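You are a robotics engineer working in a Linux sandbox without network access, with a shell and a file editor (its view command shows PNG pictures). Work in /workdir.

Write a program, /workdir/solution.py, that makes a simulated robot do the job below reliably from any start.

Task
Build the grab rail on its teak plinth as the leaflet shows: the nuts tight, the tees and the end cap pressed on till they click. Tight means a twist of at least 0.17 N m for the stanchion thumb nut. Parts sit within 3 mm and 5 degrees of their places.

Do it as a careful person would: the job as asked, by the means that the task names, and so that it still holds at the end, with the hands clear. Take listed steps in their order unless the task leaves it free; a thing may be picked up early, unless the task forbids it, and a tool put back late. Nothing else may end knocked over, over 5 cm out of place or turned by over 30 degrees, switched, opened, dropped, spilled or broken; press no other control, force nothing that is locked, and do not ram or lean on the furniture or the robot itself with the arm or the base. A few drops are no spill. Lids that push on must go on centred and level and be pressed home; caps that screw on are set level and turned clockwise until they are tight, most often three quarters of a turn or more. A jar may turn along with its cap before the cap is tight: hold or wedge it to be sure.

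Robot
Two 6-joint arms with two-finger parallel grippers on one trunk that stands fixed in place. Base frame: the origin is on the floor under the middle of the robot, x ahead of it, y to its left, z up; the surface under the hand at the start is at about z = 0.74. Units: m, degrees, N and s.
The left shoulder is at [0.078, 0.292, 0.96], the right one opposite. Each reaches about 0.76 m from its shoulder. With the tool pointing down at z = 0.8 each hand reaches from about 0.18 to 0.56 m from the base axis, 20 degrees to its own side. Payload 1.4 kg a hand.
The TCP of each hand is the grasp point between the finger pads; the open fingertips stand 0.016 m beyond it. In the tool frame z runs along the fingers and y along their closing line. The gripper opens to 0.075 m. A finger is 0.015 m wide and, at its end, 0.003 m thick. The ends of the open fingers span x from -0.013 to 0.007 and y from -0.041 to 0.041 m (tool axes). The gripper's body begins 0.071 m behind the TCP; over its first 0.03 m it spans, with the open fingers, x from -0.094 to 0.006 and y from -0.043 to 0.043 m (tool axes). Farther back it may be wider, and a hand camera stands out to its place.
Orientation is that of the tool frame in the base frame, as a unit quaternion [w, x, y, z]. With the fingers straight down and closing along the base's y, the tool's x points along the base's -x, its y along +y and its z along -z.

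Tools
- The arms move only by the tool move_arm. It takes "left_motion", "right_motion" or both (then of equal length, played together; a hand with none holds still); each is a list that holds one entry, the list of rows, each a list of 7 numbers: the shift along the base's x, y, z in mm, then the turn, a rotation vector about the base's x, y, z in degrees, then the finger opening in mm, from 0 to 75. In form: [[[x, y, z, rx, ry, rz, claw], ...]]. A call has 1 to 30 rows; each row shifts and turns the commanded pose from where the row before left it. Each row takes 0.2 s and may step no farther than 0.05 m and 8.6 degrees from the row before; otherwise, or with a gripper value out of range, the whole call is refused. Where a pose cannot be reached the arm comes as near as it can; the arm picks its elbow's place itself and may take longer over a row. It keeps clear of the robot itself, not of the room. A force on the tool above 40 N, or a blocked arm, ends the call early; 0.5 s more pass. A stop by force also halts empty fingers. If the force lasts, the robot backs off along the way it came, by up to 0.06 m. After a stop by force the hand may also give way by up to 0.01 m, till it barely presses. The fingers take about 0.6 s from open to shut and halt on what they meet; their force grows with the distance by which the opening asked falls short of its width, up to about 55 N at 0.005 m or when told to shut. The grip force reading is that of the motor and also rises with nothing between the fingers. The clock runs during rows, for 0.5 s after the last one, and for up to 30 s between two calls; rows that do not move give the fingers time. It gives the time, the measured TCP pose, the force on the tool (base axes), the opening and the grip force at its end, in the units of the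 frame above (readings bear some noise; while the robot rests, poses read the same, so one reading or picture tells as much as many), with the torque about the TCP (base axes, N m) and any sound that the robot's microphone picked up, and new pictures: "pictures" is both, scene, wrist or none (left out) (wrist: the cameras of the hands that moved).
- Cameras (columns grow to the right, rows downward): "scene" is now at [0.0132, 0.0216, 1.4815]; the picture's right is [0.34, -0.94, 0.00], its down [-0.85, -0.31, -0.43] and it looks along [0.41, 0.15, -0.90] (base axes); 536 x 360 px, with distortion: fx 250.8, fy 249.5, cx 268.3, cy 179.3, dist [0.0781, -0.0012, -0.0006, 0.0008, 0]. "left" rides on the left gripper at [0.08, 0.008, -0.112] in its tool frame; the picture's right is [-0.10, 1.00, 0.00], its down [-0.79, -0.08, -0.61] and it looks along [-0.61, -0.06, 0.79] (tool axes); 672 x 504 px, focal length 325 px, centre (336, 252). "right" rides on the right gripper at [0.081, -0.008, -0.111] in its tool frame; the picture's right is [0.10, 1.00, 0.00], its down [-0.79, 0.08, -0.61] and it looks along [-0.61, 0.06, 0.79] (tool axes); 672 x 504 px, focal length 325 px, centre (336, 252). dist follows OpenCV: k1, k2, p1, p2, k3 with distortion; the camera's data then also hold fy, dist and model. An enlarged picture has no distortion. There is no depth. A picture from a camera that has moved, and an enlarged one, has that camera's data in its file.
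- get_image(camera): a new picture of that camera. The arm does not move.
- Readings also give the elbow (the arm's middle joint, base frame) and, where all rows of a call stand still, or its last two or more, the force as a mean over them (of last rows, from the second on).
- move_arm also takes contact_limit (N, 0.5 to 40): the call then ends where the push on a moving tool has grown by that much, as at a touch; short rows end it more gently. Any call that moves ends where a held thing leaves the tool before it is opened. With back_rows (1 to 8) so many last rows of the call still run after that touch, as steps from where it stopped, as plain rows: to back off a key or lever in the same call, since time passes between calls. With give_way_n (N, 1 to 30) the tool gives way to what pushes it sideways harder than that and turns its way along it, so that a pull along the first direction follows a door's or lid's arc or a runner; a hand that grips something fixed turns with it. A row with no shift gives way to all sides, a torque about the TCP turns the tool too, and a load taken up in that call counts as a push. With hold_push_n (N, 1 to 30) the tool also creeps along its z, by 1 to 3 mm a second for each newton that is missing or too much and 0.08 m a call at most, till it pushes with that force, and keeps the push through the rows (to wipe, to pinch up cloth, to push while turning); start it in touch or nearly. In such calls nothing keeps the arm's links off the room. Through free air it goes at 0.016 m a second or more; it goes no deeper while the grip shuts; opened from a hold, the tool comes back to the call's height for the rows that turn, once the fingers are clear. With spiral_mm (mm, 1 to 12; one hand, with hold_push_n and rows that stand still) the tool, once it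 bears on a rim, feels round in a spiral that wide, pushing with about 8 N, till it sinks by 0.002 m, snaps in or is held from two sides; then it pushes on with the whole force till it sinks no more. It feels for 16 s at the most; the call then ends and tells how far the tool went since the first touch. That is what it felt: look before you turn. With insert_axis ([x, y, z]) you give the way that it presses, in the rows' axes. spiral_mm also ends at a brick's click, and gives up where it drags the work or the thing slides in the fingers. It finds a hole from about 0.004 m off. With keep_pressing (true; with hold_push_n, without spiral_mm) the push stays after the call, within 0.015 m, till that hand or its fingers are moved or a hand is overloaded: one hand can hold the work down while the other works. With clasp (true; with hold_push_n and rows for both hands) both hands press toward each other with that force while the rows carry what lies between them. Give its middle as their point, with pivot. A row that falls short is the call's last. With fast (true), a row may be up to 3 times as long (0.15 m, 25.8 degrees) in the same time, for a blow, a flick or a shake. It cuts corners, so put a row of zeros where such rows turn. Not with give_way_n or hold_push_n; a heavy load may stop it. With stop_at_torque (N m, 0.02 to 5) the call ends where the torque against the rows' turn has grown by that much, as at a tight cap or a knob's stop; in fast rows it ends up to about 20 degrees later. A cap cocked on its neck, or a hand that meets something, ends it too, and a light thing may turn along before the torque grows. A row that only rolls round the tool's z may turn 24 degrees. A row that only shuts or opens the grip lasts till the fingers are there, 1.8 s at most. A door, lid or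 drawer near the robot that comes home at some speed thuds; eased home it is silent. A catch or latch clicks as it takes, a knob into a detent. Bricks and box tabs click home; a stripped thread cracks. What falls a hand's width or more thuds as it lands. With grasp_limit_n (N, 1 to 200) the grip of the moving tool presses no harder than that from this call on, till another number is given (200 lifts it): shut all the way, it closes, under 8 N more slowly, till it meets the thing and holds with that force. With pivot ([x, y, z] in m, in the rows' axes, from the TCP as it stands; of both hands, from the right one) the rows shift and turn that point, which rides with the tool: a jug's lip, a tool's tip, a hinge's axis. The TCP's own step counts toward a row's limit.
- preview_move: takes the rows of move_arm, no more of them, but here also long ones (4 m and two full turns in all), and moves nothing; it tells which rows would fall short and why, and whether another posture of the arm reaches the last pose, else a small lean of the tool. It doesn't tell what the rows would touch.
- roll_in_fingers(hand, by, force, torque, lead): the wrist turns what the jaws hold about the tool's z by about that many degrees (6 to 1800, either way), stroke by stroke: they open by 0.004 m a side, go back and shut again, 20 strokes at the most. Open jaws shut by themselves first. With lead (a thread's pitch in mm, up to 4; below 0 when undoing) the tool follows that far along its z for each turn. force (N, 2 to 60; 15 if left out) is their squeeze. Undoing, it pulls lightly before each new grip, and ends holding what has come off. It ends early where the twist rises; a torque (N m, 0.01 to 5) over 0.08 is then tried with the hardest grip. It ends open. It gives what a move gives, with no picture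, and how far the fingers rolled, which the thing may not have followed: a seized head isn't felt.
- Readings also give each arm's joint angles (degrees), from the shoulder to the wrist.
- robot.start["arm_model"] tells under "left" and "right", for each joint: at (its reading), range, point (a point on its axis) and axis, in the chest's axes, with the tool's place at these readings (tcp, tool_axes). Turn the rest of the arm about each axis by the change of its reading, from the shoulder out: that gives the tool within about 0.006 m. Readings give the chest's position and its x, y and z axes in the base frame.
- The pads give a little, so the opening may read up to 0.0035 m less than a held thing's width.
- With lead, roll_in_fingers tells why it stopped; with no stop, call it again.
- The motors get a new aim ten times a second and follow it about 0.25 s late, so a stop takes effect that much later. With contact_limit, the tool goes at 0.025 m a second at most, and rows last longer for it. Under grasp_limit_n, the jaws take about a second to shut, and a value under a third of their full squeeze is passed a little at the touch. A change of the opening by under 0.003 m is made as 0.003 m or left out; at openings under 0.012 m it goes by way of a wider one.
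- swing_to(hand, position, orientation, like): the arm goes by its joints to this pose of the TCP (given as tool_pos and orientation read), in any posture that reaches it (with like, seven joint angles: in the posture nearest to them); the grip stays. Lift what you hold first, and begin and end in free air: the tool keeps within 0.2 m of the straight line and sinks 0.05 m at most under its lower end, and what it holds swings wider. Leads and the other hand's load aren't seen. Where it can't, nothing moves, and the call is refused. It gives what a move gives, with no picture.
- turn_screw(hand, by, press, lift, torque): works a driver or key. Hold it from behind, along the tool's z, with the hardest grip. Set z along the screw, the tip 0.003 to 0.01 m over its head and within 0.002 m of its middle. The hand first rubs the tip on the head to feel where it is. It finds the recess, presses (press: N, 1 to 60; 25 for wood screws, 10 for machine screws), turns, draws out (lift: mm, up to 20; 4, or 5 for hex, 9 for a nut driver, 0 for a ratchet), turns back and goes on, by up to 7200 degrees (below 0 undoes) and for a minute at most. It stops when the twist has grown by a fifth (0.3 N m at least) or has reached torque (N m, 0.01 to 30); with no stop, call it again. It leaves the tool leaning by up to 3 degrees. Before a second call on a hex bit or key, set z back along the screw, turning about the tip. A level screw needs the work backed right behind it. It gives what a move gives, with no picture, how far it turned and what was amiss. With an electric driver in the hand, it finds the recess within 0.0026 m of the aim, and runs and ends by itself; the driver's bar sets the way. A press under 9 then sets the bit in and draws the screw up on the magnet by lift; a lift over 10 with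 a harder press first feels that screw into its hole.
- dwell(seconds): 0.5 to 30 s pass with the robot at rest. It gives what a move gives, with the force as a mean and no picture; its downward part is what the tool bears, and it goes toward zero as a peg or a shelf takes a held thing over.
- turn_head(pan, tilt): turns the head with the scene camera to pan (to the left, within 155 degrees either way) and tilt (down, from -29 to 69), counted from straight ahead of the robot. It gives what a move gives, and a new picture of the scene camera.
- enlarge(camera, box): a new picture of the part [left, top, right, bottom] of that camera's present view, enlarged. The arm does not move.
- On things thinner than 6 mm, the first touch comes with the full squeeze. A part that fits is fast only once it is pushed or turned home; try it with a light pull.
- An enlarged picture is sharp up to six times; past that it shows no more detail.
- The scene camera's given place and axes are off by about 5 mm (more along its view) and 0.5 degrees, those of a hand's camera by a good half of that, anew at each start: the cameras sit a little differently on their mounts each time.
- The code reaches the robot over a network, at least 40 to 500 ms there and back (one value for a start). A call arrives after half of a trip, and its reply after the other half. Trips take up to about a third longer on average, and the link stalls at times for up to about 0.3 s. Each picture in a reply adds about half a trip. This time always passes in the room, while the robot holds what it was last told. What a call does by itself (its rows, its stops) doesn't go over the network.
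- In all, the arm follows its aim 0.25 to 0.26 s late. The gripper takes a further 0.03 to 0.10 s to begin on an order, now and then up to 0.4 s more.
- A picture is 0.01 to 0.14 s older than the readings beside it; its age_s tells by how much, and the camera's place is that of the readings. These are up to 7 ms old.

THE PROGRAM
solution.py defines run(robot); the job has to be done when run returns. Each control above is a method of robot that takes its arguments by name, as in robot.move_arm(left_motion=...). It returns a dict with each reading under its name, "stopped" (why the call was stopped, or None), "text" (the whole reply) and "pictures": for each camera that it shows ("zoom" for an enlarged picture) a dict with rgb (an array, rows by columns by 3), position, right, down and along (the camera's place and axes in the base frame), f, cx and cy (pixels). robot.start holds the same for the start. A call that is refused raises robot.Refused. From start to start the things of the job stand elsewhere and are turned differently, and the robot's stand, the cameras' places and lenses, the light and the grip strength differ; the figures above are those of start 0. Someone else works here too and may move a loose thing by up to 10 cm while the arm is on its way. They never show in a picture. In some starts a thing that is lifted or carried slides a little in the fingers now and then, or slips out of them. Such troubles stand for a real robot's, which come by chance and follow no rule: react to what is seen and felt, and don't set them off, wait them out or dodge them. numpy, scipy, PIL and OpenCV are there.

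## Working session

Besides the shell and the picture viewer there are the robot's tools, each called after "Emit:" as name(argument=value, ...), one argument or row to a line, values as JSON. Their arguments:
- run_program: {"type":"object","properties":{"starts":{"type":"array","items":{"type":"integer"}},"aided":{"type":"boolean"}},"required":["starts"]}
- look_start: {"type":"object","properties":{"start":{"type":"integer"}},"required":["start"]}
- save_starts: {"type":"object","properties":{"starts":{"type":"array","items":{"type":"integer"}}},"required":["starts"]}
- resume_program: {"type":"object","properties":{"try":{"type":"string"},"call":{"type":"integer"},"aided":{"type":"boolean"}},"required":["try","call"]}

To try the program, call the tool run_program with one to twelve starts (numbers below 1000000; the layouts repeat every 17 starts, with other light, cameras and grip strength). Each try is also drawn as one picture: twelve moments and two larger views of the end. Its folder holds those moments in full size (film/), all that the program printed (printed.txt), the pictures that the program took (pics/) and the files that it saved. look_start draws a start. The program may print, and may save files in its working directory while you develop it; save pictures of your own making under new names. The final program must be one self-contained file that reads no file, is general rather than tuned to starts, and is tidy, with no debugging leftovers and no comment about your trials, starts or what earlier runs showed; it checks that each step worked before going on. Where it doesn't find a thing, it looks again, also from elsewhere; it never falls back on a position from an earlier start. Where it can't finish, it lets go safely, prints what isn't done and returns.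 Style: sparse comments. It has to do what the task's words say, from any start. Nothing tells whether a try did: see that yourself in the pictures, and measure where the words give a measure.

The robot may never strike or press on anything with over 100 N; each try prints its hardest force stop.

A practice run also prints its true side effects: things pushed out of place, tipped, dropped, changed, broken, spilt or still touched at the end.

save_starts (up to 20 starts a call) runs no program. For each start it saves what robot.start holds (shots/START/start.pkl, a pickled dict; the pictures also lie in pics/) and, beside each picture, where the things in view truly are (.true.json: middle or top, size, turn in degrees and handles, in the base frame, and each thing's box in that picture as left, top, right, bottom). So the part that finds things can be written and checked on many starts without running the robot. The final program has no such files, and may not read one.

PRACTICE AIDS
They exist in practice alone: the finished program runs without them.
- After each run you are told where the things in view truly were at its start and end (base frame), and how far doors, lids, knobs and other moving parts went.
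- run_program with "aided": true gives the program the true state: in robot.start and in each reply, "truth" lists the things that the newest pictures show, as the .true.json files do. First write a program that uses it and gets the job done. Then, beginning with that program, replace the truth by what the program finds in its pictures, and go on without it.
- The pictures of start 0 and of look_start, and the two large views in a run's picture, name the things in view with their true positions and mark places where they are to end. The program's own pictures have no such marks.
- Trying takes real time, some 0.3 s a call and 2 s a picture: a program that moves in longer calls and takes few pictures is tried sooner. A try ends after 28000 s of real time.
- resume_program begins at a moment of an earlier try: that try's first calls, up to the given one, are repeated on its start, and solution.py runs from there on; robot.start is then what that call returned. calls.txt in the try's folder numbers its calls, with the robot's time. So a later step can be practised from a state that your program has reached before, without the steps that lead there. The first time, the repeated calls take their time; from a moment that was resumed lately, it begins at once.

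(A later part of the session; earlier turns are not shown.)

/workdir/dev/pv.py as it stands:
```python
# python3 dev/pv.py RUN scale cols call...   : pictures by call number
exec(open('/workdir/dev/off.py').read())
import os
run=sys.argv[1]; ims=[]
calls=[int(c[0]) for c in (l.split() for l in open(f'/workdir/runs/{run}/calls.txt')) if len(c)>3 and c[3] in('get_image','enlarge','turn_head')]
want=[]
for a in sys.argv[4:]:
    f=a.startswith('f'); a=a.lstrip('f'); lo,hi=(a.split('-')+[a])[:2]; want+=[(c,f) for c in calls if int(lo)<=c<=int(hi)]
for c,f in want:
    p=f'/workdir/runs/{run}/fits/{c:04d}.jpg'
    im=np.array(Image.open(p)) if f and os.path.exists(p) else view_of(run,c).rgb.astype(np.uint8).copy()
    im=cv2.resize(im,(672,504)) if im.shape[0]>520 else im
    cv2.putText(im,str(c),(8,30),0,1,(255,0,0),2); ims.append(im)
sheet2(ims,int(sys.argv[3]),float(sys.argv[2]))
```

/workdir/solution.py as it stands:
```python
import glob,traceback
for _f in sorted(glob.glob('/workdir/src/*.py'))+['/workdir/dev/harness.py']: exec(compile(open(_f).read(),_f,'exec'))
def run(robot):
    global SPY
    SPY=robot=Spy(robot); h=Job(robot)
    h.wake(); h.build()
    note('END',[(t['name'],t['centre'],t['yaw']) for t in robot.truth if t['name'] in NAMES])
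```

Emit:
run_program(
  starts=[214,310,315,312,316,323,324,325,329,331,339],
  aided=true,
)

```text
start 214: the program ran to its end; ended at 1620 s after 784 calls; force stops 0; side effects: none; picture: runs/077_start214/film.png
truly, at the start (base frame, m): teak plinth middle [0.394, 0.134, 0.763], turned -91.0 degrees; stanchion pad middle [0.392, 0.329, 0.744], turned -88.0 degrees; rail stanchion middle [0.369, 0.39, 0.773], turned -92.0 degrees; stanchion pad middle [0.425, -0.058, 0.744], turned -103.0 degrees; rail stanchion middle [0.377, -0.137, 0.773], turned -95.0 degrees; leather grip middle [0.599, 0.144, 0.769], turned -178.0 degrees; grab rail tube middle [0.541, 0.15, 0.764], turned -178.0 degrees; tee fitting middle [0.644, 0.377, 0.755], turned -53.0 degrees; tee fitting middle [0.526, -0.175, 0.755], turned 11.0 degrees; stanchion thumb nut middle [0.399, 0.448, 0.747], turned -4.0 degrees; stanchion thumb nut middle [0.424, -0.196, 0.747], turned -18.0 degrees; stanchion thumb nut middle [0.586, -0.173, 0.747], turned -60.0 degrees; rail end cap middle [0.597, -0.099, 0.753], turned 55.0 degrees; teal vinyl pleat middle [0.34, -0.318, 0.756], turned 0.0 degrees; blue vinyl bolster middle [0.425, -0.318, 0.759], turned 0.0 degrees; backrest backer middle [0.42, -0.605, 0.754], turned -90.0 degrees
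truly, at the end (base frame, m): teak plinth middle [0.407, 0.132, 0.763], turned -98.0 degrees; stanchion pad middle [0.42, 0.232, 0.767], turned -98.0 degrees; rail stanchion middle [0.422, 0.23, 0.804], turned -98.0 degrees; stanchion pad middle [0.392, 0.033, 0.767], turned -98.0 degrees; rail stanchion middle [0.392, 0.034, 0.804], turned -99.0 degrees; leather grip middle [0.407, 0.132, 0.85], turned -9.0 degrees; grab rail tube middle [0.408, 0.135, 0.851], turned 171.0 degrees; tee fitting middle [0.422, 0.23, 0.842], turned -99.0 degrees; tee fitting middle [0.392, 0.034, 0.842], turned 81.0 degrees; stanchion thumb nut middle [0.471, 0.224, 0.782], turned -40.0 degrees; stanchion thumb nut middle [0.372, 0.238, 0.782], turned -121.0 degrees; stanchion thumb nut middle [0.442, 0.026, 0.782], turned -57.0 degrees; stanchion thumb nut middle [0.343, 0.04, 0.782], turned -37.0 degrees; rail end cap middle [0.386, -0.003, 0.851], turned 171.0 degrees; teal vinyl pleat middle [0.34, -0.318, 0.756], turned 0.0 degrees; blue vinyl bolster middle [0.425, -0.318, 0.759], turned 0.0 degrees
Trying again, for the fingers do not get round the tube.
Trying again, for the grip does not go between the tees.
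The grab rail is built.

start 310: the program ran to its end; ended at 1624 s after 882 calls; force stops 0; side effects: none; picture: runs/077_start310/film.png
truly, at the start (base frame, m): teak plinth middle [0.239, 0.114, 0.763], turned -100.0 degrees; stanchion pad middle [0.245, 0.312, 0.744], turned -84.0 degrees; rail stanchion middle [0.272, 0.411, 0.773], turned -117.0 degrees; stanchion pad middle [0.24, -0.085, 0.744], turned -93.0 degrees; rail stanchion middle [0.211, -0.161, 0.773], turned -78.0 degrees; leather grip middle [0.455, 0.143, 0.769], turned 178.0 degrees; grab rail tube middle [0.398, 0.153, 0.764], turned 178.0 degrees; tee fitting middle [0.527, 0.395, 0.755], turned -28.0 degrees; tee fitting middle [0.365, -0.103, 0.755], turned -113.0 degrees; stanchion thumb nut middle [0.452, 0.284, 0.747], turned -62.0 degrees; stanchion thumb nut middle [0.397, 0.345, 0.747], turned -97.0 degrees; stanchion thumb nut middle [0.471, -0.064, 0.747], turned 178.0 degrees; stanchion thumb nut middle [0.436, -0.181, 0.747], turned -26.0 degrees; rail end cap middle [0.486, -0.157, 0.753], turned 82.0 degrees; blue vinyl bolster middle [0.275, -0.318, 0.759], turned 0.0 degrees; white vinyl pleat middle [0.36, -0.318, 0.756], turned 0.0 degrees
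truly, at the end (base frame, m): teak plinth middle [0.304, 0.114, 0.763], turned -87.0 degrees; stanchion pad middle [0.299, 0.213, 0.767], turned -87.0 degrees; rail stanchion middle [0.299, 0.213, 0.804], turned -87.0 degrees; stanchion pad middle [0.308, 0.015, 0.767], turned -87.0 degrees; rail stanchion middle [0.308, 0.014, 0.804], turned -87.0 degrees; leather grip middle [0.303, 0.113, 0.85], turned 3.0 degrees; grab rail tube middle [0.303, 0.116, 0.851], turned -177.0 degrees; tee fitting middle [0.299, 0.213, 0.842], turned -87.0 degrees; tee fitting middle [0.308, 0.014, 0.842], turned 93.0 degrees; stanchion thumb nut middle [0.249, 0.211, 0.782], turned -72.0 degrees; stanchion thumb nut middle [0.349, 0.216, 0.782], turned -131.0 degrees; stanchion thumb nut middle [0.259, 0.011, 0.782], turned -134.0 degrees; stanchion thumb nut middle [0.359, 0.016, 0.782], turned -36.0 degrees; rail end cap middle [0.31, -0.023, 0.851], turned 3.0 degrees; white vinyl pleat middle [0.36, -0.318, 0.756], turned 0.0 degrees; blue vinyl bolster middle [0.275, -0.318, 0.759], turned 0.0 degrees
Trying again, for the nut does not go on.
The grab rail is built.

start 315: the program ran to its end; ended at 1837 s after 867 calls; force stops 0; side effects: none; picture: runs/077_start315/film.png
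truly, at the start (base frame, m): teak plinth middle [0.258, 0.074, 0.763], turned -91.0 degrees; stanchion pad middle [0.235, 0.267, 0.744], turned -79.0 degrees; rail stanchion middle [0.206, 0.357, 0.773], turned -106.0 degrees; stanchion pad middle [0.282, -0.112, 0.744], turned -84.0 degrees; rail stanchion middle [0.216, -0.185, 0.773], turned -99.0 degrees; leather grip middle [0.441, 0.075, 0.769], turned -180.0 degrees; grab rail tube middle [0.383, 0.083, 0.764], turned -180.0 degrees; tee fitting middle [0.356, 0.292, 0.755], turned 107.0 degrees; tee fitting middle [0.329, -0.198, 0.755], turned 80.0 degrees; stanchion thumb nut middle [0.439, 0.263, 0.747], turned 10.0 degrees; stanchion thumb nut middle [0.538, 0.361, 0.747], turned 97.0 degrees; stanchion thumb nut middle [0.434, -0.187, 0.747], turned 34.0 degrees; stanchion thumb nut middle [0.552, -0.173, 0.747], turned -100.0 degrees; rail end cap middle [0.445, -0.08, 0.753], turned -33.0 degrees; tube rest middle [0.412, 0.075, 0.755], turned -90.0 degrees; blue vinyl bolster middle [0.275, -0.368, 0.759], turned 0.0 degrees
truly, at the end (base frame, m): teak plinth middle [0.297, 0.072, 0.763], turned -90.0 degrees; stanchion pad middle [0.297, 0.171, 0.767], turned -90.0 degrees; rail stanchion middle [0.298, 0.171, 0.804], turned -90.0 degrees; stanchion pad middle [0.297, -0.028, 0.767], turned -90.0 degrees; rail stanchion middle [0.298, -0.027, 0.804], turned -90.0 degrees; leather grip middle [0.298, 0.073, 0.85], turned 0.0 degrees; grab rail tube middle [0.298, 0.075, 0.851], turned 180.0 degrees; tee fitting middle [0.298, 0.171, 0.842], turned 90.0 degrees; tee fitting middle [0.298, -0.027, 0.842], turned 90.0 degrees; stanchion thumb nut middle [0.247, 0.172, 0.782], turned -19.0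 degrees; stanchion thumb nut middle [0.347, 0.172, 0.782], turned 68.0 degrees; stanchion thumb nut middle [0.347, -0.028, 0.782], turned 45.0 degrees; stanchion thumb nut middle [0.247, -0.028, 0.782], turned 70.0 degrees; rail end cap middle [0.298, -0.065, 0.851], turned 180.0 degrees; blue vinyl bolster middle [0.275, -0.368, 0.759], turned 0.0 degrees; white vinyl pleat middle [0.36, -0.368, 0.756], turned 0.0 degrees
The grab rail is built.

start 312: the program ran to its end; ended at 1735 s after 846 calls; force stops 0; side effects: none; picture: runs/077_start312/film.png
truly, at the start (base frame, m): teak plinth middle [0.287, 0.066, 0.763], turned -84.0 degrees; stanchion pad middle [0.28, 0.275, 0.744], turned -90.0 degrees; rail stanchion middle [0.297, 0.379, 0.773], turned -148.0 degrees; stanchion pad middle [0.305, -0.129, 0.744], turned -92.0 degrees; rail stanchion middle [0.266, -0.196, 0.773], turned -84.0 degrees; leather grip middle [0.481, 0.115, 0.769], turned 176.0 degrees; grab rail tube middle [0.423, 0.127, 0.764], turned 176.0 degrees; tee fitting middle [0.401, 0.329, 0.755], turned 171.0 degrees; tee fitting middle [0.474, -0.068, 0.755], turned 102.0 degrees; stanchion thumb nut middle [0.479, 0.296, 0.747], turned -76.0 degrees; stanchion thumb nut middle [0.478, 0.359, 0.747], turned -72.0 degrees; stanchion thumb nut middle [0.545, -0.257, 0.747], turned 93.0 degrees; stanchion thumb nut middle [0.46, -0.16, 0.747], turned 19.0 degrees; rail end cap middle [0.496, -0.233, 0.753], turned 10.0 degrees; tube rest middle [0.452, 0.117, 0.755], turned -94.0 degrees; blue vinyl bolster middle [0.325, -0.368, 0.759], turned 0.0 degrees
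truly, at the end (base frame, m): teak plinth middle [0.301, 0.066, 0.763], turned -91.0 degrees; stanchion pad middle [0.302, 0.165, 0.767], turned -91.0 degrees; rail stanchion middle [0.302, 0.166, 0.804], turned 89.0 degrees; stanchion pad middle [0.298, -0.034, 0.767], turned -91.0 degrees; rail stanchion middle [0.298, -0.034, 0.804], turned -91.0 degrees; leather grip middle [0.3, 0.067, 0.85], turned -1.0 degrees; grab rail tube middle [0.3, 0.07, 0.851], turned 179.0 degrees; tee fitting middle [0.302, 0.166, 0.842], turned 89.0 degrees; tee fitting middle [0.298, -0.034, 0.842], turned 89.0 degrees; stanchion thumb nut middle [0.252, 0.167, 0.782], turned -168.0 degrees; stanchion thumb nut middle [0.352, 0.165, 0.782], turned -124.0 degrees; stanchion thumb nut middle [0.349, -0.035, 0.782], turned 125.0 degrees; stanchion thumb nut middle [0.249, -0.033, 0.782], turned 69.0 degrees; rail end cap middle [0.298, -0.07, 0.851], turned 179.0 degrees; blue vinyl bolster middle [0.325, -0.368, 0.759], turned 0.0 degrees; teal vinyl pleat middle [0.24, -0.368, 0.756], turned 0.0 degrees
The grab rail is built.

start 316: the program ran to its end; ended at 1868 s after 996 calls; force stops 0; side effects: none; picture: runs/077_start316/film.png
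truly, at the start (base frame, m): teak plinth middle [0.394, 0.134, 0.763], turned -91.0 degrees; stanchion pad middle [0.392, 0.329, 0.744], turned -88.0 degrees; rail stanchion middle [0.369, 0.39, 0.773], turned -92.0 degrees; stanchion pad middle [0.425, -0.058, 0.744], turned -103.0 degrees; rail stanchion middle [0.376, -0.137, 0.773], turned -95.0 degrees; leather grip middle [0.599, 0.144, 0.769], turned -178.0 degrees; grab rail tube middle [0.541, 0.15, 0.764], turned -178.0 degrees; tee fitting middle [0.645, 0.377, 0.755], turned -53.0 degrees; tee fitting middle [0.526, -0.175, 0.755], turned 11.0 degrees; stanchion thumb nut middle [0.399, 0.448, 0.747], turned -4.0 degrees; stanchion thumb nut middle [0.502, 0.381, 0.747], turned -79.0 degrees; stanchion thumb nut middle [0.424, -0.196, 0.747], turned -18.0 degrees; stanchion thumb nut middle [0.586, -0.173, 0.747], turned -60.0 degrees; rail end cap middle [0.597, -0.099, 0.753], turned 55.0 degrees; teal vinyl pleat middle [0.34, -0.318, 0.756], turned 0.0 degrees; blue vinyl bolster middle [0.425, -0.318, 0.759], turned 0.0 degrees
truly, at the end (base frame, m): teak plinth middle [0.394, 0.134, 0.763], turned -92.0 degrees; stanchion pad middle [0.398, 0.233, 0.767], turned -91.0 degrees; rail stanchion middle [0.398, 0.233, 0.804], turned -92.0 degrees; stanchion pad middle [0.391, 0.033, 0.767], turned -92.0 degrees; rail stanchion middle [0.39, 0.034, 0.804], turned -92.0 degrees; leather grip middle [0.394, 0.133, 0.85], turned -2.0 degrees; grab rail tube middle [0.394, 0.137, 0.851], turned 178.0 degrees; tee fitting middle [0.398, 0.233, 0.842], turned 88.0 degrees; tee fitting middle [0.39, 0.034, 0.842], turned 88.0 degrees; stanchion thumb nut middle [0.447, 0.232, 0.782], turned -33.0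 degrees; stanchion thumb nut middle [0.347, 0.235, 0.782], turned -109.0 degrees; stanchion thumb nut middle [0.441, 0.033, 0.782], turned -69.0 degrees; stanchion thumb nut middle [0.341, 0.036, 0.782], turned -34.0 degrees; rail end cap middle [0.389, -0.002, 0.851], turned 178.0 degrees; teal vinyl pleat middle [0.34, -0.318, 0.756], turned 0.0 degrees; blue vinyl bolster middle [0.425, -0.318, 0.759], turned 0.0 degrees
Trying again, for the grip has slid off the middle.
Trying again, for the grip has slid off the middle.
Trying again, for the grip has slid off the middle.
Trying again, for the grip has slid off the middle.
Trying again, for the grip has slid off the middle.
The grab rail is built.

start 323: the program ran to its end; ended at 1706 s after 723 calls; force stops 0; side effects: none; picture: runs/077_start323/film.png
truly, at the start (base frame, m): teak plinth middle [0.344, 0.137, 0.763], turned -93.0 degrees; stanchion pad middle [0.316, 0.318, 0.744], turned -91.0 degrees; rail stanchion middle [0.326, 0.389, 0.773], turned -98.0 degrees; stanchion pad middle [0.305, -0.068, 0.744], turned -83.0 degrees; rail stanchion middle [0.32, -0.181, 0.773], turned -92.0 degrees; leather grip middle [0.535, 0.136, 0.769], turned 174.0 degrees; grab rail tube middle [0.478, 0.151, 0.764], turned 174.0 degrees; tee fitting middle [0.457, 0.417, 0.755], turned 96.0 degrees; tee fitting middle [0.52, -0.041, 0.755], turned 25.0 degrees; stanchion thumb nut middle [0.51, 0.339, 0.747], turned 134.0 degrees; stanchion thumb nut middle [0.369, 0.476, 0.747], turned -152.0 degrees; stanchion thumb nut middle [0.447, -0.077, 0.747], turned 27.0 degrees; stanchion thumb nut middle [0.423, -0.134, 0.747], turned 0.0 degrees; rail end cap middle [0.501, -0.188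, 0.753], turned 152.0 degrees; teal vinyl pleat middle [0.29, -0.318, 0.756], turned 0.0 degrees; blue vinyl bolster middle [0.375, -0.318, 0.759], turned 0.0 degrees
truly, at the end (base frame, m): teak plinth middle [0.344, 0.137, 0.763], turned -93.0 degrees; stanchion pad middle [0.35, 0.236, 0.767], turned -93.0 degrees; rail stanchion middle [0.349, 0.237, 0.804], turned -94.0 degrees; stanchion pad middle [0.338, 0.038, 0.767], turned -93.0 degrees; rail stanchion middle [0.338, 0.038, 0.804], turned -94.0 degrees; leather grip middle [0.344, 0.138, 0.85], turned 177.0 degrees; grab rail tube middle [0.344, 0.14, 0.851], turned 177.0 degrees; tee fitting middle [0.349, 0.237, 0.842], turned 87.0 degrees; tee fitting middle [0.338, 0.038, 0.842], turned 86.0 degrees; stanchion thumb nut middle [0.3, 0.24, 0.782], turned 119.0 degrees; stanchion thumb nut middle [0.4, 0.234, 0.782], turned -146.0 degrees; stanchion thumb nut middle [0.288, 0.04, 0.782], turned 51.0 degrees; stanchion thumb nut middle [0.388, 0.034, 0.782], turned 25.0 degrees; rail end cap middle [0.336, 0.001, 0.851], turned 177.0 degrees; blue vinyl bolster middle [0.375, -0.318, 0.759], turned 0.0 degrees; teal vinyl pleat middle [0.29, -0.318, 0.756], turned 0.0 degrees
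The grab rail is built.

start 324: the program ran to its end; ended at 1622 s after 728 calls; force stops 0; side effects: none; picture: runs/077_start324/film.png
truly, at the start (base frame, m): teak plinth middle [0.355, 0.025, 0.763], turned -90.0 degrees; stanchion pad middle [0.345, 0.222, 0.744], turned -91.0 degrees; rail stanchion middle [0.341, 0.292, 0.773], turned -84.0 degrees; stanchion pad middle [0.324, -0.204, 0.744], turned -103.0 degrees; rail stanchion middle [0.338, -0.282, 0.773], turned -93.0 degrees; leather grip middle [0.532, 0.015, 0.769], turned 176.0 degrees; grab rail tube middle [0.475, 0.027, 0.764], turned 176.0 degrees; tee fitting middle [0.57, 0.338, 0.755], turned 41.0 degrees; tee fitting middle [0.445, -0.162, 0.755], turned -105.0 degrees; stanchion thumb nut middle [0.445, 0.344, 0.747], turned -58.0 degrees; stanchion thumb nut middle [0.653, 0.214, 0.747], turned -174.0 degrees; stanchion thumb nut middle [0.565, -0.311, 0.747], turned 158.0 degrees; stanchion thumb nut middle [0.548, -0.124, 0.747], turned -65.0 degrees; rail end cap middle [0.442, -0.264, 0.753], turned 65.0 degrees; tube rest middle [0.504, 0.017, 0.755], turned -94.0 degrees; teal vinyl pleat middle [0.29, -0.418, 0.756], turned 0.0 degrees
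truly, at the end (base frame, m): teak plinth middle [0.354, 0.025, 0.763], turned -90.0 degrees; stanchion pad middle [0.353, 0.124, 0.767], turned -90.0 degrees; rail stanchion middle [0.353, 0.124, 0.804], turned -90.0 degrees; stanchion pad middle [0.354, -0.075, 0.767], turned -90.0 degrees; rail stanchion middle [0.354, -0.075, 0.804], turned -90.0 degrees; leather grip middle [0.353, 0.025, 0.85], turned 1.0 degrees; grab rail tube middle [0.354, 0.027, 0.851], turned 148.0 degrees; tee fitting middle [0.353, 0.124, 0.842], turned 91.0 degrees; tee fitting middle [0.354, -0.075, 0.842], turned 90.0 degrees; stanchion thumb nut middle [0.404, 0.125, 0.782], turned -70.0 degrees; stanchion thumb nut middle [0.304, 0.125, 0.782], turned 92.0 degrees; stanchion thumb nut middle [0.404, -0.075, 0.782], turned -171.0 degrees; stanchion thumb nut middle [0.304, -0.075, 0.782], turned -117.0 degrees; rail end cap middle [0.354, -0.112, 0.851], turned 0.0 degrees; blue vinyl bolster middle [0.375, -0.418, 0.759], turned 0.0 degrees; teal vinyl pleat middle [0.29, -0.418, 0.756], turned 0.0 degrees
Trying again, for the nut is not where it was.
The grab rail is built.

start 325: the program ran to its end; ended at 1682 s after 845 calls; force stops 0; side effects: none; picture: runs/077_start325/film.png
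truly, at the start (base frame, m): teak plinth middle [0.254, 0.108, 0.763], turned -84.0 degrees; stanchion pad middle [0.236, 0.355, 0.744], turned 94.0 degrees; rail stanchion middle [0.284, 0.441, 0.773], turned -65.0 degrees; stanchion pad middle [0.228, -0.099, 0.744], turned -79.0 degrees; rail stanchion middle [0.295, -0.171, 0.773], turned -86.0 degrees; leather grip middle [0.443, 0.108, 0.769], turned -179.0 degrees; grab rail tube middle [0.385, 0.115, 0.764], turned -179.0 degrees; tee fitting middle [0.4, 0.464, 0.755], turned 129.0 degrees; tee fitting middle [0.461, -0.212, 0.755], turned -176.0 degrees; stanchion thumb nut middle [0.45, 0.341, 0.747], turned -135.0 degrees; stanchion thumb nut middle [0.421, 0.395, 0.747], turned 21.0 degrees; stanchion thumb nut middle [0.419, -0.063, 0.747], turned 32.0 degrees; stanchion thumb nut middle [0.504, -0.123, 0.747], turned -24.0 degrees; rail end cap middle [0.333, -0.082, 0.753], turned 12.0 degrees; tube rest middle [0.414, 0.107, 0.755], turned -89.0 degrees; blue vinyl bolster middle [0.275, -0.318, 0.759], turned 0.0 degrees
truly, at the end (base frame, m): teak plinth middle [0.3, 0.108, 0.763], turned -86.0 degrees; stanchion pad middle [0.293, 0.207, 0.767], turned 94.0 degrees; rail stanchion middle [0.293, 0.207, 0.804], turned -86.0 degrees; stanchion pad middle [0.306, 0.008, 0.767], turned -86.0 degrees; rail stanchion middle [0.305, 0.008, 0.804], turned -87.0 degrees; leather grip middle [0.299, 0.108, 0.85], turned 3.0 degrees; grab rail tube middle [0.299, 0.11, 0.851], turned -176.0 degrees; tee fitting middle [0.293, 0.207, 0.842], turned 94.0 degrees; tee fitting middle [0.305, 0.008, 0.842], turned 93.0 degrees; stanchion thumb nut middle [0.243, 0.205, 0.782], turned 136.0 degrees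; stanchion thumb nut middle [0.343, 0.211, 0.782], turned -26.0 degrees; stanchion thumb nut middle [0.256, 0.005, 0.782], turned 83.0 degrees; stanchion thumb nut middle [0.356, 0.011, 0.782], turned 47.0 degrees; rail end cap middle [0.308, -0.028, 0.851], turned -176.0 degrees; white vinyl pleat middle [0.36, -0.318, 0.756], turned 0.0 degrees; blue vinyl bolster middle [0.275, -0.318, 0.759], turned 0.0 degrees
The grab rail is built.

start 329: the program ran to its end; ended at 1735 s after 904 calls; force stops 0; side effects: none; picture: runs/077_start329/film.png
truly, at the start (base frame, m): teak plinth middle [0.287, 0.066, 0.763], turned -84.0 degrees; stanchion pad middle [0.28, 0.275, 0.744], turned -90.0 degrees; rail stanchion middle [0.297, 0.379, 0.773], turned -148.0 degrees; stanchion pad middle [0.305, -0.129, 0.744], turned -92.0 degrees; rail stanchion middle [0.266, -0.196, 0.773], turned -84.0 degrees; leather grip middle [0.481, 0.115, 0.769], turned 176.0 degrees; grab rail tube middle [0.423, 0.127, 0.764], turned 176.0 degrees; tee fitting middle [0.401, 0.329, 0.755], turned 171.0 degrees; tee fitting middle [0.474, -0.068, 0.755], turned 102.0 degrees; stanchion thumb nut middle [0.479, 0.296, 0.747], turned -76.0 degrees; stanchion thumb nut middle [0.478, 0.359, 0.747], turned -72.0 degrees; stanchion thumb nut middle [0.545, -0.257, 0.747], turned 93.0 degrees; stanchion thumb nut middle [0.46, -0.16, 0.747], turned 19.0 degrees; rail end cap middle [0.496, -0.233, 0.753], turned 10.0 degrees; blue vinyl bolster middle [0.325, -0.368, 0.759], turned 0.0 degrees; teal vinyl pleat middle [0.24, -0.368, 0.756], turned 0.0 degrees
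truly, at the end (base frame, m): teak plinth middle [0.299, 0.064, 0.763], turned -91.0 degrees; stanchion pad middle [0.3, 0.164, 0.767], turned -91.0 degrees; rail stanchion middle [0.3, 0.165, 0.804], turned 89.0 degrees; stanchion pad middle [0.297, -0.035, 0.767], turned -91.0 degrees; rail stanchion middle [0.297, -0.035, 0.804], turned -91.0 degrees; leather grip middle [0.298, 0.064, 0.85], turned 179.0 degrees; grab rail tube middle [0.298, 0.068, 0.851], turned 179.0 degrees; tee fitting middle [0.3, 0.165, 0.842], turned 89.0 degrees; tee fitting middle [0.297, -0.035, 0.842], turned 89.0 degrees; stanchion thumb nut middle [0.251, 0.165, 0.782], turned -167.0 degrees; stanchion thumb nut middle [0.351, 0.163, 0.782], turned -123.0 degrees; stanchion thumb nut middle [0.347, -0.037, 0.782], turned 124.0 degrees; stanchion thumb nut middle [0.247, -0.035, 0.782], turned 66.0 degrees; rail end cap middle [0.296, -0.071, 0.851], turned -1.0 degrees; blue vinyl bolster middle [0.325, -0.368, 0.759], turned 0.0 degrees; teal vinyl pleat middle [0.24, -0.368, 0.756], turned 0.0 degrees
Trying again, for the cap is not where it was.
The grab rail is built.

start 331: the program ran to its end; ended at 1280 s after 676 calls; force stops 0; side effects: none; picture: runs/077_start331/film.png
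truly, at the start (base frame, m): teak plinth middle [0.319, 0.079, 0.763], turned -90.0 degrees; stanchion pad middle [0.328, 0.295, 0.744], turned -71.0 degrees; rail stanchion middle [0.446, 0.351, 0.773], turned -7.0 degrees; stanchion pad middle [0.274, -0.116, 0.744], turned -94.0 degrees; rail stanchion middle [0.277, -0.188, 0.773], turned -96.0 degrees; leather grip middle [0.491, 0.075, 0.769], turned -180.0 degrees; grab rail tube middle [0.433, 0.083, 0.764], turned -180.0 degrees; tee fitting middle [0.365, 0.404, 0.755], turned 2.0 degrees; tee fitting middle [0.382, -0.117, 0.755], turned -25.0 degrees; stanchion thumb nut middle [0.509, 0.221, 0.747], turned 136.0 degrees; stanchion thumb nut middle [0.531, 0.299, 0.747], turned -172.0 degrees; stanchion thumb nut middle [0.468, -0.172, 0.747], turned -165.0 degrees; stanchion thumb nut middle [0.456, -0.225, 0.747], turned -169.0 degrees; rail end cap middle [0.404, -0.222, 0.753], turned -78.0 degrees; tube rest middle [0.462, 0.075, 0.755], turned -90.0 degrees; blue vinyl bolster middle [0.325, -0.368, 0.759], turned 0.0 degrees
truly, at the end (base frame, m): teak plinth middle [0.317, 0.079, 0.763], turned -90.0 degrees; stanchion pad middle [0.316, 0.179, 0.767], turned -90.0 degrees; rail stanchion middle [0.316, 0.179, 0.804], turned -89.0 degrees; stanchion pad middle [0.318, -0.02, 0.767], turned -89.0 degrees; rail stanchion middle [0.319, -0.02, 0.804], turned -90.0 degrees; leather grip middle [0.318, 0.08, 0.85], turned 1.0 degrees; grab rail tube middle [0.318, 0.082, 0.851], turned -179.0 degrees; tee fitting middle [0.316, 0.179, 0.842], turned 91.0 degrees; tee fitting middle [0.319, -0.02, 0.842], turned -90.0 degrees; stanchion thumb nut middle [0.267, 0.179, 0.782], turned 63.0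 degrees; stanchion thumb nut middle [0.367, 0.18, 0.782], turned 157.0 degrees; stanchion thumb nut middle [0.268, -0.021, 0.782], turned -98.0 degrees; stanchion thumb nut middle [0.368, -0.02, 0.782], turned -140.0 degrees; rail end cap middle [0.32, -0.057, 0.851], turned 0.0 degrees; blue vinyl bolster middle [0.325, -0.368, 0.759], turned 0.0 degrees; white vinyl pleat middle [0.41, -0.368, 0.756], turned 0.0 degrees
The grab rail is built.

start 339: the program ran to its end; ended at 1651 s after 840 calls; force stops 0; side effects: none; picture: runs/077_start339/film.png
truly, at the start (base frame, m): teak plinth middle [0.323, -0.028, 0.763], turned -87.0 degrees; stanchion pad middle [0.371, 0.158, 0.744], turned -89.0 degrees; rail stanchion middle [0.335, 0.242, 0.773], turned 119.0 degrees; stanchion pad middle [0.32, -0.232, 0.744], turned -90.0 degrees; rail stanchion middle [0.31, -0.314, 0.773], turned -65.0 degrees; leather grip middle [0.518, -0.042, 0.769], turned 172.0 degrees; grab rail tube middle [0.462, -0.026, 0.764], turned 172.0 degrees; tee fitting middle [0.445, 0.294, 0.755], turned -80.0 degrees; tee fitting middle [0.443, -0.321, 0.755], turned -171.0 degrees; stanchion thumb nut middle [0.578, 0.273, 0.747], turned -146.0 degrees; stanchion thumb nut middle [0.524, 0.249, 0.747], turned 156.0 degrees; stanchion thumb nut middle [0.505, -0.209, 0.747], turned 81.0 degrees; stanchion thumb nut middle [0.624, -0.325, 0.747], turned -62.0 degrees; rail end cap middle [0.42, -0.209, 0.753], turned 177.0 degrees; tube rest middle [0.489, -0.038, 0.755], turned -98.0 degrees; blue vinyl bolster middle [0.375, -0.468, 0.759], turned 0.0 degrees
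truly, at the end (base frame, m): teak plinth middle [0.322, -0.028, 0.763], turned -87.0 degrees; stanchion pad middle [0.317, 0.071, 0.767], turned -87.0 degrees; rail stanchion middle [0.317, 0.071, 0.804], turned 93.0 degrees; stanchion pad middle [0.327, -0.128, 0.767], turned -87.0 degrees; rail stanchion middle [0.326, -0.128, 0.804], turned -87.0 degrees; leather grip middle [0.321, -0.028, 0.85], turned 3.0 degrees; grab rail tube middle [0.321, -0.026, 0.851], turned -177.0 degrees; tee fitting middle [0.317, 0.071, 0.842], turned -87.0 degrees; tee fitting middle [0.326, -0.128, 0.842], turned 93.0 degrees; stanchion thumb nut middle [0.367, 0.074, 0.782], turned 146.0 degrees; stanchion thumb nut middle [0.267, 0.069, 0.782], turned 64.0 degrees; stanchion thumb nut middle [0.277, -0.131, 0.782], turned 132.0 degrees; stanchion thumb nut middle [0.377, -0.126, 0.782], turned -10.0 degrees; rail end cap middle [0.328, -0.165, 0.851], turned 3.0 degrees; blue vinyl bolster middle [0.375, -0.468, 0.759], turned 0.0 degrees; teal vinyl pleat middle [0.29, -0.468, 0.756], turned 0.0 degrees
Trying again, for the pad is not where it was.
Trying again, for the tee does not go on.
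The grab rail is built.
```

```bash
cd /workdir && cp bak/solution_075.py solution.py; grep -c "leant\|struck" runs/077_*/all.txt | tr '\n' ' '; echo; awk '/CHECKPOINT 14/{f=1} f' runs/077_start316/all.txt | grep -v "   fit\|   part\|   run\|   travel\|survey" | cut -c1-190 | head -90; grep -H "RESULT" runs/077_*/all.txt | cut -c1-110
```

```text
runs/077_start214/all.txt:0 runs/077_start310/all.txt:0 runs/077_start312/all.txt:0 runs/077_start315/all.txt:0 runs/077_start316/all.txt:0 runs/077_start323/all.txt:0 runs/077_start324/all.txt:0 runs/077_start325/all.txt:0 runs/077_start329/all.txt:0 runs/077_start331/all.txt:0 runs/077_start339/all.txt:0 
[802 1557s] CHECKPOINT 14 802
[803 1558s] shove 116 121.8 [ 0.7  6.1 -1.5 -0.3  0.   1.3] [ 3.7  1.6 -3.1] [ 2.6  2.6 -1.2]
[804 1560s] shove 106 118.0 [ 0.4 12.2 -1.7 -0.  -0.   1. ] [ 0.8  3.6 -2.8] [ 1.8  2.7 -1.3]
[805 1561s] shove 116 122.9 [ 0.8  7.1 -1.7  0.   0.   1.3] [ 1.1  0.  -3.3] [ 1.7  2.3 -0.7]
[808 1566s] grip ends [-80.2  71.8] 0.38 0.01
[815 1582s] nudge [ 0.3 -0.1 -0.3] [-4.  -4.2  0.7]
[820 1590s] grip ends [-77.5  74.2] 0.39 0.01
[827 1606s] nudge [-0.5 -0.1  0.5] [-7.2 -7.7 -0.5]
[832 1615s] grip ends [-75.8  76.2] 0.39 0.01
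[833 1618s] shove 111 121.9 [ 1.8 11.1 -1.1 -0.2 -0.   0.9] [ 4.1  4.3 -1.1] [1.4 1.7 2. ]
[839 1627s] grip ends [-72.8  79.2] 0.39 0.01
[839 1627s] RESULT 3.25 [  -0.  -119.9  111.8]
[839 1627s] TROUBLE finish Failed the grip has slid off the middle @ finish 
[848 1632s] retake [-0.  8.  3.] [ 0.  0. -1.] [-0. -1. -0.] 120.0
[856 1654s] shove 116 122.6 [-1.6  6.5 -2.   0.1 -0.  -0.2] [-3.7  0.4  0.1] [0.  0.1 0.1]
[857 1656s] shove 106 118.3 [-1.7 12.2 -1.4  0.5  0.  -0.2] [-1.2  3.2 -2.3] [0.8 0.7 1.1]
[858 1657s] shove 116 122.4 [-1.   6.3 -1.6  0.2  0.  -0. ] [-2.9  0.6 -1.8] [-0.5  1.1  1.1]
[859 1658s] shove 116 122.3 [-1.2  6.3 -1.3  0.2  0.  -0. ] [-2.9 -0.6 -1.9] [ 0.  -0.2  0.9]
[860 1660s] shove 106 119.0 [-1.8 13.  -1.2  0.2  0.  -0.2] [-3.6  4.5 -1.7] [0.7 0.5 0.7]
[861 1662s] shove 116 122.1 [-1.4  6.1 -1.2  0.2  0.  -0. ] [-2.9  0.  -3.5] [ 0.6 -0.3 -0.1]
[863 1663s] grip ends [-75.2  76.2] 0.39 0.01
[864 1666s] shove 111 121.5 [-1.8 10.4 -0.6  0.2  0.  -0.1] [-4.8  1.9 -1.9] [-0.3 -0.2 -0.4]
[870 1675s] grip ends [-72.2  79. ] 0.39 0.01
[870 1675s] RESULT 3.375 [  -0.3 -120.   111.4]
[870 1675s] TROUBLE finish Failed the grip has slid off the middle @ finish 
[879 1680s] retake [-0. 11.  8.] [ 0.  0. -1.] [-0. -1. -0.] 120.0
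[887 1702s] shove 116 123.6 [-1.7  7.6 -1.5 -0.   0.  -0.3] [0.  0.3 0. ] [-0.7  0.9  0.1]
[888 1703s] shove 106 119.3 [-1.7 13.2 -1.5  0.6  0.  -0.2] [-2.9  2.7  0.5] [ 0.2 -0.1  1. ]
[889 1705s] shove 116 122.5 [-0.9  6.5 -1.   0.2  0.   0. ] [ 0.  -1.2 -0.4] [0.5 1.  0.6]
[890 1706s] shove 116 122.6 [-1.2  6.6 -0.9  0.1  0.  -0. ] [-3.   0.1 -1.4] [1.3 0.6 0.3]
[891 1708s] shove 106 118.9 [-1.8 12.9 -0.7  0.3  0.  -0.2] [-5.7  4.4 -1.5] [-0.1  0.  -0.6]
[892 1709s] shove 116 122.6 [-2.   6.6 -0.7  0.3  0.   0.1] [-3.3  0.6 -0.4] [0.5 0.3 1.5]
[894 1710s] grip ends [-75.8  75.8] 0.39 0.01
[895 1713s] shove 111 121.6 [-1.9 10.6 -1.   0.2  0.  -0. ] [-2.6  2.5 -0.5] [-0.2  1.1 -0.1]
[901 1722s] grip ends [-72.5  79. ] 0.39 0.01
[901 1722s] RESULT 3.25 [  -0.2 -119.9  111.5]
[901 1722s] TROUBLE finish Failed the grip has slid off the middle @ finish 
[910 1727s] retake [-0.  8.  3.] [ 0.  0. -1.] [-0. -1. -0.] 120.0
[918 1750s] shove 116 122.9 [-1.   6.9 -1.4  0.  -0.  -0.8] [ 3.2 -0.2 -1.1] [ 0.6  1.3 -0.1]
[919 1752s] shove 106 117.6 [-1.7 11.5 -1.3  0.3 -0.  -0.7] [ 3.1  3.5 -0.3] [ 0.  -0.4  0.1]
[920 1753s] shove 116 121.8 [-1.4  5.7 -0.8  0.1 -0.  -0.4] [-1.8 -0.5 -2.7] [ 0.3  0.5 -0.1]
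[921 1754s] shove 116 122.1 [-1.7  6.  -0.5  0.1 -0.  -0.4] [-0.6  0.6 -4. ] [0.2 0.  0.5]
[922 1756s] shove 106 118.5 [-2.3 12.5  0.3  0.2 -0.  -0.6] [-1.4  4.5 -3.6] [ 0.6 -0.9 -0.4]
[923 1757s] shove 116 122.7 [-2.1  6.7 -1.4  0.1 -0.  -0.3] [-4.2 -0.1 -1.4] [ 0.   0.7 -0.3]
[925 1758s] grip ends [-75.8  75.8] 0.39 0.01
[926 1761s] shove 111 121.4 [-1.4 10.4 -1.4  0.1 -0.  -0.6] [-3.4  2.8 -1.1] [-0.1 -0.3  0.1]
[932 1770s] grip ends [-72.5  79. ] 0.39 0.01
[932 1770s] RESULT 3.25 [  -0.3 -119.9  111.3]
[932 1770s] TROUBLE finish Failed the grip has slid off the middle @ finish 
[941 1775s] retake [-0. 11.  8.] [ 0.  0. -1.] [-0. -1. -0.] 120.0
[949 1797s] shove 116 122.7 [-1.3  6.6 -2.  -0.  -0.  -1. ] [ 2.2  0.9 -1. ] [0.2 0.3 0.3]
[950 1799s] shove 106 117.5 [-1.6 11.4 -2.2  0.3 -0.  -0.9] [-0.2  2.3 -0.5] [ 1.2 -0.2  1.2]
[951 1800s] shove 116 122.4 [-1.5  6.3 -0.5  0.2 -0.  -0.6] [-2.2 -1.8 -4. ] [0.3 0.7 0.8]
[952 1802s] shove 116 122.5 [-1.6  6.4 -0.3  0.2 -0.  -0.6] [ 1.1  0.3 -4.1] [0.7 1.1 0.7]
[953 1804s] shove 106 118.8 [-1.8 12.8 -0.3  0.1 -0.  -0.7] [-1.8  3.9 -3.1] [0.1 0.2 0.3]
[954 1805s] shove 116 122.8 [-1.7  6.8 -0.1  0.1 -0.  -0.4] [-3.7 -0.4 -3.1] [-0.7  0.  -0.3]
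[956 1806s] grip ends [-76.   75.8] 0.39 0.01
[957 1809s] shove 111 121.4 [-1.5 10.3 -0.   0.1 -0.  -0.7] [-3.3  2.7 -5.1] [0.6 0.5 0.3]
[965 1820s] grip ends [-72.5  79. ] 0.39 0.01
[965 1820s] RESULT 3.25 [  -0.2 -119.9  111.5]
[965 1820s] TROUBLE finish Failed the grip has slid off the middle @ finish 
[974 1825s] retake [-0.  8.  3.] [ 0.  0. -1.] [-0. -1. -0.] 120.0
[982 1846s] shove 116 119.0 [-1.5  2.9 -1.1  0.3  0.  -0.7] [-1.6  3.   1. ] [ 0.  -0.1  0.5]
[983 1848s] shove 106 116.5 [-1.8 10.5 -1.3  2.   0.  -0.4] [-2.4  6.1  1.1] [0.7 0.7 0.9]
[984 1850s] shove 116 122.4 [-0.7  6.3 -1.1  2.   0.  -0.1] [-1.7  1.9  1.1] [ 0.1 -0.4  0.2]
[985 1851s] shove 116 122.6 [-0.7  6.6 -1.2  2.   0.  -0.1] [-2.   0.9 -0.2] [1.1 0.7 0.2]
[986 1853s] shove 106 120.8 [-0.9 14.7 -1.1  2.5  0.  -0.3] [-0.4  6.   1.3] [-0.4  0.5  1.5]
[987 1854s] shove 116 123.6 [-0.7  7.6 -1.2  2.4  0.  -0.2] [-0.8 -0.7  0.2] [-0.2  0.7  0.8]
[989 1855s] grip ends [-76.   75.5] 0.39 0.01
[990 1858s] shove 111 121.2 [-0.6 10.1 -1.4  2.4  0.  -0.4] [-2.6  4.5  1.3] [-0.7  0.4  0.6]
[996 1867s] grip ends [-75.8  75.8] 0.39 0.01
[996 1867s] RESULT 0.0 [  -0.1 -123.   111.8]
[996 1867s] CHECKPOINT 15 996
[996 1867s] END [('teak plinth', [0.394, 0.134, 0.763], -92.0), ('stanchion pad', [0.398, 0.233, 0.767], -91.0), ('rail stanchion', [0.398, 0.233, 0.804], -92.0), ('stanchion pad', [0.391, 0
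runs/077_start214/all.txt:[784 1619s] RESULT 0.125 [  -0.1 -123.5  111.3]
runs/077_start310/all.txt:[882 1623s] RESULT -0.625 [   0.1 -125.1  111.8]
runs/077_start312/all.txt:[846 1734s] RESULT 0.75 [   0.  -123.3  112.3]
runs/077_start315/all.txt:[867 1836s] RESULT 0.0 [   0.3 -125.4  111.9]
runs/077_start316/all.txt:[839 1627s] RESULT 3.25 [  -0.  -119.9  111.8]
runs/077_start316/all.txt:[870 1675s] RESULT 3.375 [  -0.3 -120.   111.4]
runs/077_start316/all.txt:[901 1722s] RESULT 3.25 [  -0.2 -119.9  111.5]
runs/077_start316/all.txt:[932 1770s] RESULT 3.25 [  -0.3 -119.9  111.3]
runs/077_start316/all.txt:[965 1820s] RESULT 3.25 [  -0.2 -119.9  111.5]
runs/077_start316/all.txt:[996 1867s] RESULT 0.0 [  -0.1 -123.   111.8]
runs/077_start323/all.txt:[723 1704s] RESULT 0.625 [   0.  -123.8  112.3]
runs/077_start324/all.txt:[728 1621s] RESULT 0.625 [   0.3 -125.   111.4]
runs/077_start325/all.txt:[845 1682s] RESULT 0.5 [   0.2 -125.   111.6]
runs/077_start329/all.txt:[904 1735s] RESULT -0.375 [  -0.2 -123.4  112.3]
runs/077_start331/all.txt:[676 1279s] RESULT 0.0 [   0.5 -125.4  112.7]
runs/077_start339/all.txt:[840 1651s] RESULT 0.5 [   0.1 -125.2  110.7]
```

```bash
cd /workdir && awk '$1>=832 && $1<=839 || $1>=863 && $1<=870 || $1>=894 && $1<=901 || $1>=956 && $1<=965 || $1>=989 && $1<=996' runs/077_start316/moves.txt | cut -c1-150; grep "retake" runs/077_start316/all.txt | cut -c1-100; echo; grep -n "retake\|RESULT" runs/076_start316/all.txt | cut -c1-120; python3 dev/pv.py 077_start316 0.7 3 850-851 863 870 881-882; ls runs/077_start316/film
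```

```text
833 l [-2.4, 16.4, 0.0, 113.7, 45.6, 88.1, 86.5] [0.3976, 0.2648, 0.8629] [4.1, 4.3, -1.1] 0.0281 ROWS 5 
834 l [-3.4, 16.6, 0.0, 113.7, 45.2, 88.0, 85.7] [0.3987, 0.2705, 0.862] [-0.8, -1.6, -1.5] 0.0281 ROWS 1 
835 l [-3.7, 16.6, 0.0, 113.7, 45.4, 87.6, 85.5] [0.3981, 0.271, 0.8623] [-1.4, -0.3, -0.3] 0.0433 ROWS 1 
836 l [-5.7, 13.8, 0.0, 108.0, 54.7, 87.4, 83.7] [0.3963, 0.282, 0.9003] [-0.2, -1.2, -2.1] 0.0433 ROWS 4 
837 l [-2.5, -54.4, 0.0, 136.5, 9.9, 87.7, 0.2] [0.3383, 0.3053, 1.154] [0.6, 0.2, 2.4] 0.0433 ROWS 19 
864 l [-0.7, 17.8, 0.0, 113.5, 45.2, 90.0, 87.7] [0.3981, 0.2605, 0.855] [-4.8, 1.9, -1.9] 0.0281 ROWS 4 
865 l [-1.8, 17.8, 0.0, 113.5, 45.0, 90.1, 86.8] [0.3987, 0.2674, 0.8549] [0.9, -1.2, -2.0] 0.0281 ROWS 1 
866 l [-1.9, 17.8, 0.0, 113.5, 45.4, 89.7, 86.9] [0.397, 0.2664, 0.8553] [-1.2, -2.3, -1.4] 0.0429 ROWS 1 
867 l [-3.8, 14.7, 0.0, 107.7, 54.7, 89.1, 85.3] [0.3968, 0.2759, 0.8951] [-0.2, -1.2, -2.2] 0.0429 ROWS 4 
868 l [-2.6, -54.5, 0.0, 136.7, 9.9, 87.8, 0.3] [0.3382, 0.3058, 1.1531] [1.1, 0.9, 2.1] 0.0429 ROWS 19 
895 l [-1.0, 16.9, 0.0, 112.8, 46.2, 90.6, 87.4] [0.3991, 0.2639, 0.8618] [-2.6, 2.5, -0.5] 0.0281 ROWS 4 
896 l [-2.2, 16.8, 0.0, 112.9, 45.9, 90.6, 86.4] [0.3999, 0.2705, 0.8619] [3.2, -1.7, 0.0] 0.0281 ROWS 1 
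897 l [-2.4, 16.9, 0.0, 112.9, 46.0, 90.1, 86.3] [0.3996, 0.2705, 0.8621] [1.5, -1.3, -0.2] 0.0433 ROWS 1 
898 l [-3.6, 14.1, 0.0, 107.5, 54.9, 89.7, 85.3] [0.3979, 0.2766, 0.8991] [-1.0, 0.6, -3.1] 0.0433 ROWS 4 
899 l [-1.3, -53.9, 0.0, 136.3, 9.8, 89.1, 0.3] [0.3401, 0.3035, 1.1545] [1.3, 0.9, 1.4] 0.0433 ROWS 19 
957 l [-1.9, 16.8, 0.0, 112.8, 46.1, 89.5, 85.9] [0.3995, 0.2658, 0.8632] [-3.3, 2.7, -5.1] 0.0281 ROWS 4 
958 l [-3.0, 16.9, 0.0, 112.9, 45.8, 89.5, 84.8] [0.3997, 0.2728, 0.8626] [-0.3, -1.7, -1.5] 0.0281 ROWS 1 
959 l [-3.4, 16.9, 0.0, 112.6, 46.4, 88.9, 84.8] [0.3997, 0.2729, 0.8638] [-1.2, -1.0, 0.0] 0.0429 ROWS 1 
960 l [-5.1, 14.3, 0.0, 106.9, 55.2, 88.7, 83.2] [0.3987, 0.2827, 0.9009] [-0.1, -0.7, -1.9] 0.0429 ROWS 4 
961 l [-3.4, -54.4, 0.0, 136.5, 9.9, 87.0, 0.2] [0.3381, 0.3076, 1.1548] [0.8, 1.4, 2.8] 0.0429 ROWS 19 
962 l [-3.4, -54.3, 0.0, 136.5, 9.9, 86.9, 0.2] [0.3383, 0.3077, 1.1547] [0.0, 0.5, 0.8] 0.0429 ROWS 0 
963 l [0.6, -55.1, 0.0, 137.5, 8.5, 91.0, 0.1] [0.3379, 0.3, 1.1554] [0.9, 1.5, 3.0] 0.0429 ROWS 2 
990 l [0.8, 18.0, 0.0, 112.9, 45.4, 93.0, 89.0] [0.4001, 0.2599, 0.8541] [-2.6, 4.5, 1.3] 0.0281 ROWS 5 
991 l [0.7, 17.9, 0.0, 112.9, 45.7, 93.3, 88.9] [0.3995, 0.2612, 0.8546] [-2.7, 1.3, -0.7] 0.0281 ROWS 1 
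992 l [0.6, 17.9, 0.0, 112.9, 45.6, 93.1, 88.9] [0.3997, 0.2613, 0.8546] [-0.4, -0.2, 0.0] 0.0433 ROWS 1 
993 l [1.2, 14.9, 0.0, 107.2, 54.9, 93.1, 89.3] [0.3986, 0.258, 0.8933] [-0.2, 0.5, -2.4] 0.0433 ROWS 4 
994 l [-0.3, -55.1, 0.0, 137.9, 8.2, 89.6, -0.1] [0.3384, 0.3005, 1.1532] [1.3, 1.1, 2.6] 0.0433 ROWS 19 
[713 1388s] retake [-0.8 10.   2.9] [ 0.3 -0.  -1. ] [-0.  1. -0.] 146.7949464395769
[754 1469s] retake [-0. 11.  8.] [ 0.  0. -1.] [-0. -1. -0.] 120.0
[848 1632s] retake [-0.  8.  3.] [ 0.  0. -1.] [-0. -1. -0.] 120.0
[879 1680s] retake [-0. 11.  8.] [ 0.  0. -1.] [-0. -1. -0.] 120.0
[910 1727s] retake [-0.  8.  3.] [ 0.  0. -1.] [-0. -1. -0.] 120.0
[941 1775s] retake [-0. 11.  8.] [ 0.  0. -1.] [-0. -1. -0.] 120.0
[974 1825s] retake [-0.  8.  3.] [ 0.  0. -1.] [-0. -1. -0.] 120.0

1457:[690 1356s] retake [-0.8 10.   2.9] [ 0.3 -0.  -1. ] [-0.  1. -0.] 141.4701427122431
1497:[737 1455s] retake [-0. 11.  8.] [ 0.  0. -1.] [-0. -1. -0.] 120.0
1577:[807 1580s] RESULT 1.5 [  -0.2 -120.1  111.5]
1590:[816 1585s] retake [-0.  8.  3.] [ 0.  0. -1.] [-0. -1. -0.] 120.0
1610:[834 1622s] RESULT 0.625 [  -0.3 -122.9  111.1]
00_0s.png
01_97s.png
02_206s.png
03_409s.png
04_776s.png
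05_1065s.png
06_1461s.png
07_1632s.png
08_1727s.png
09_1775s.png
10_1825s.png
11_1868s.png
```

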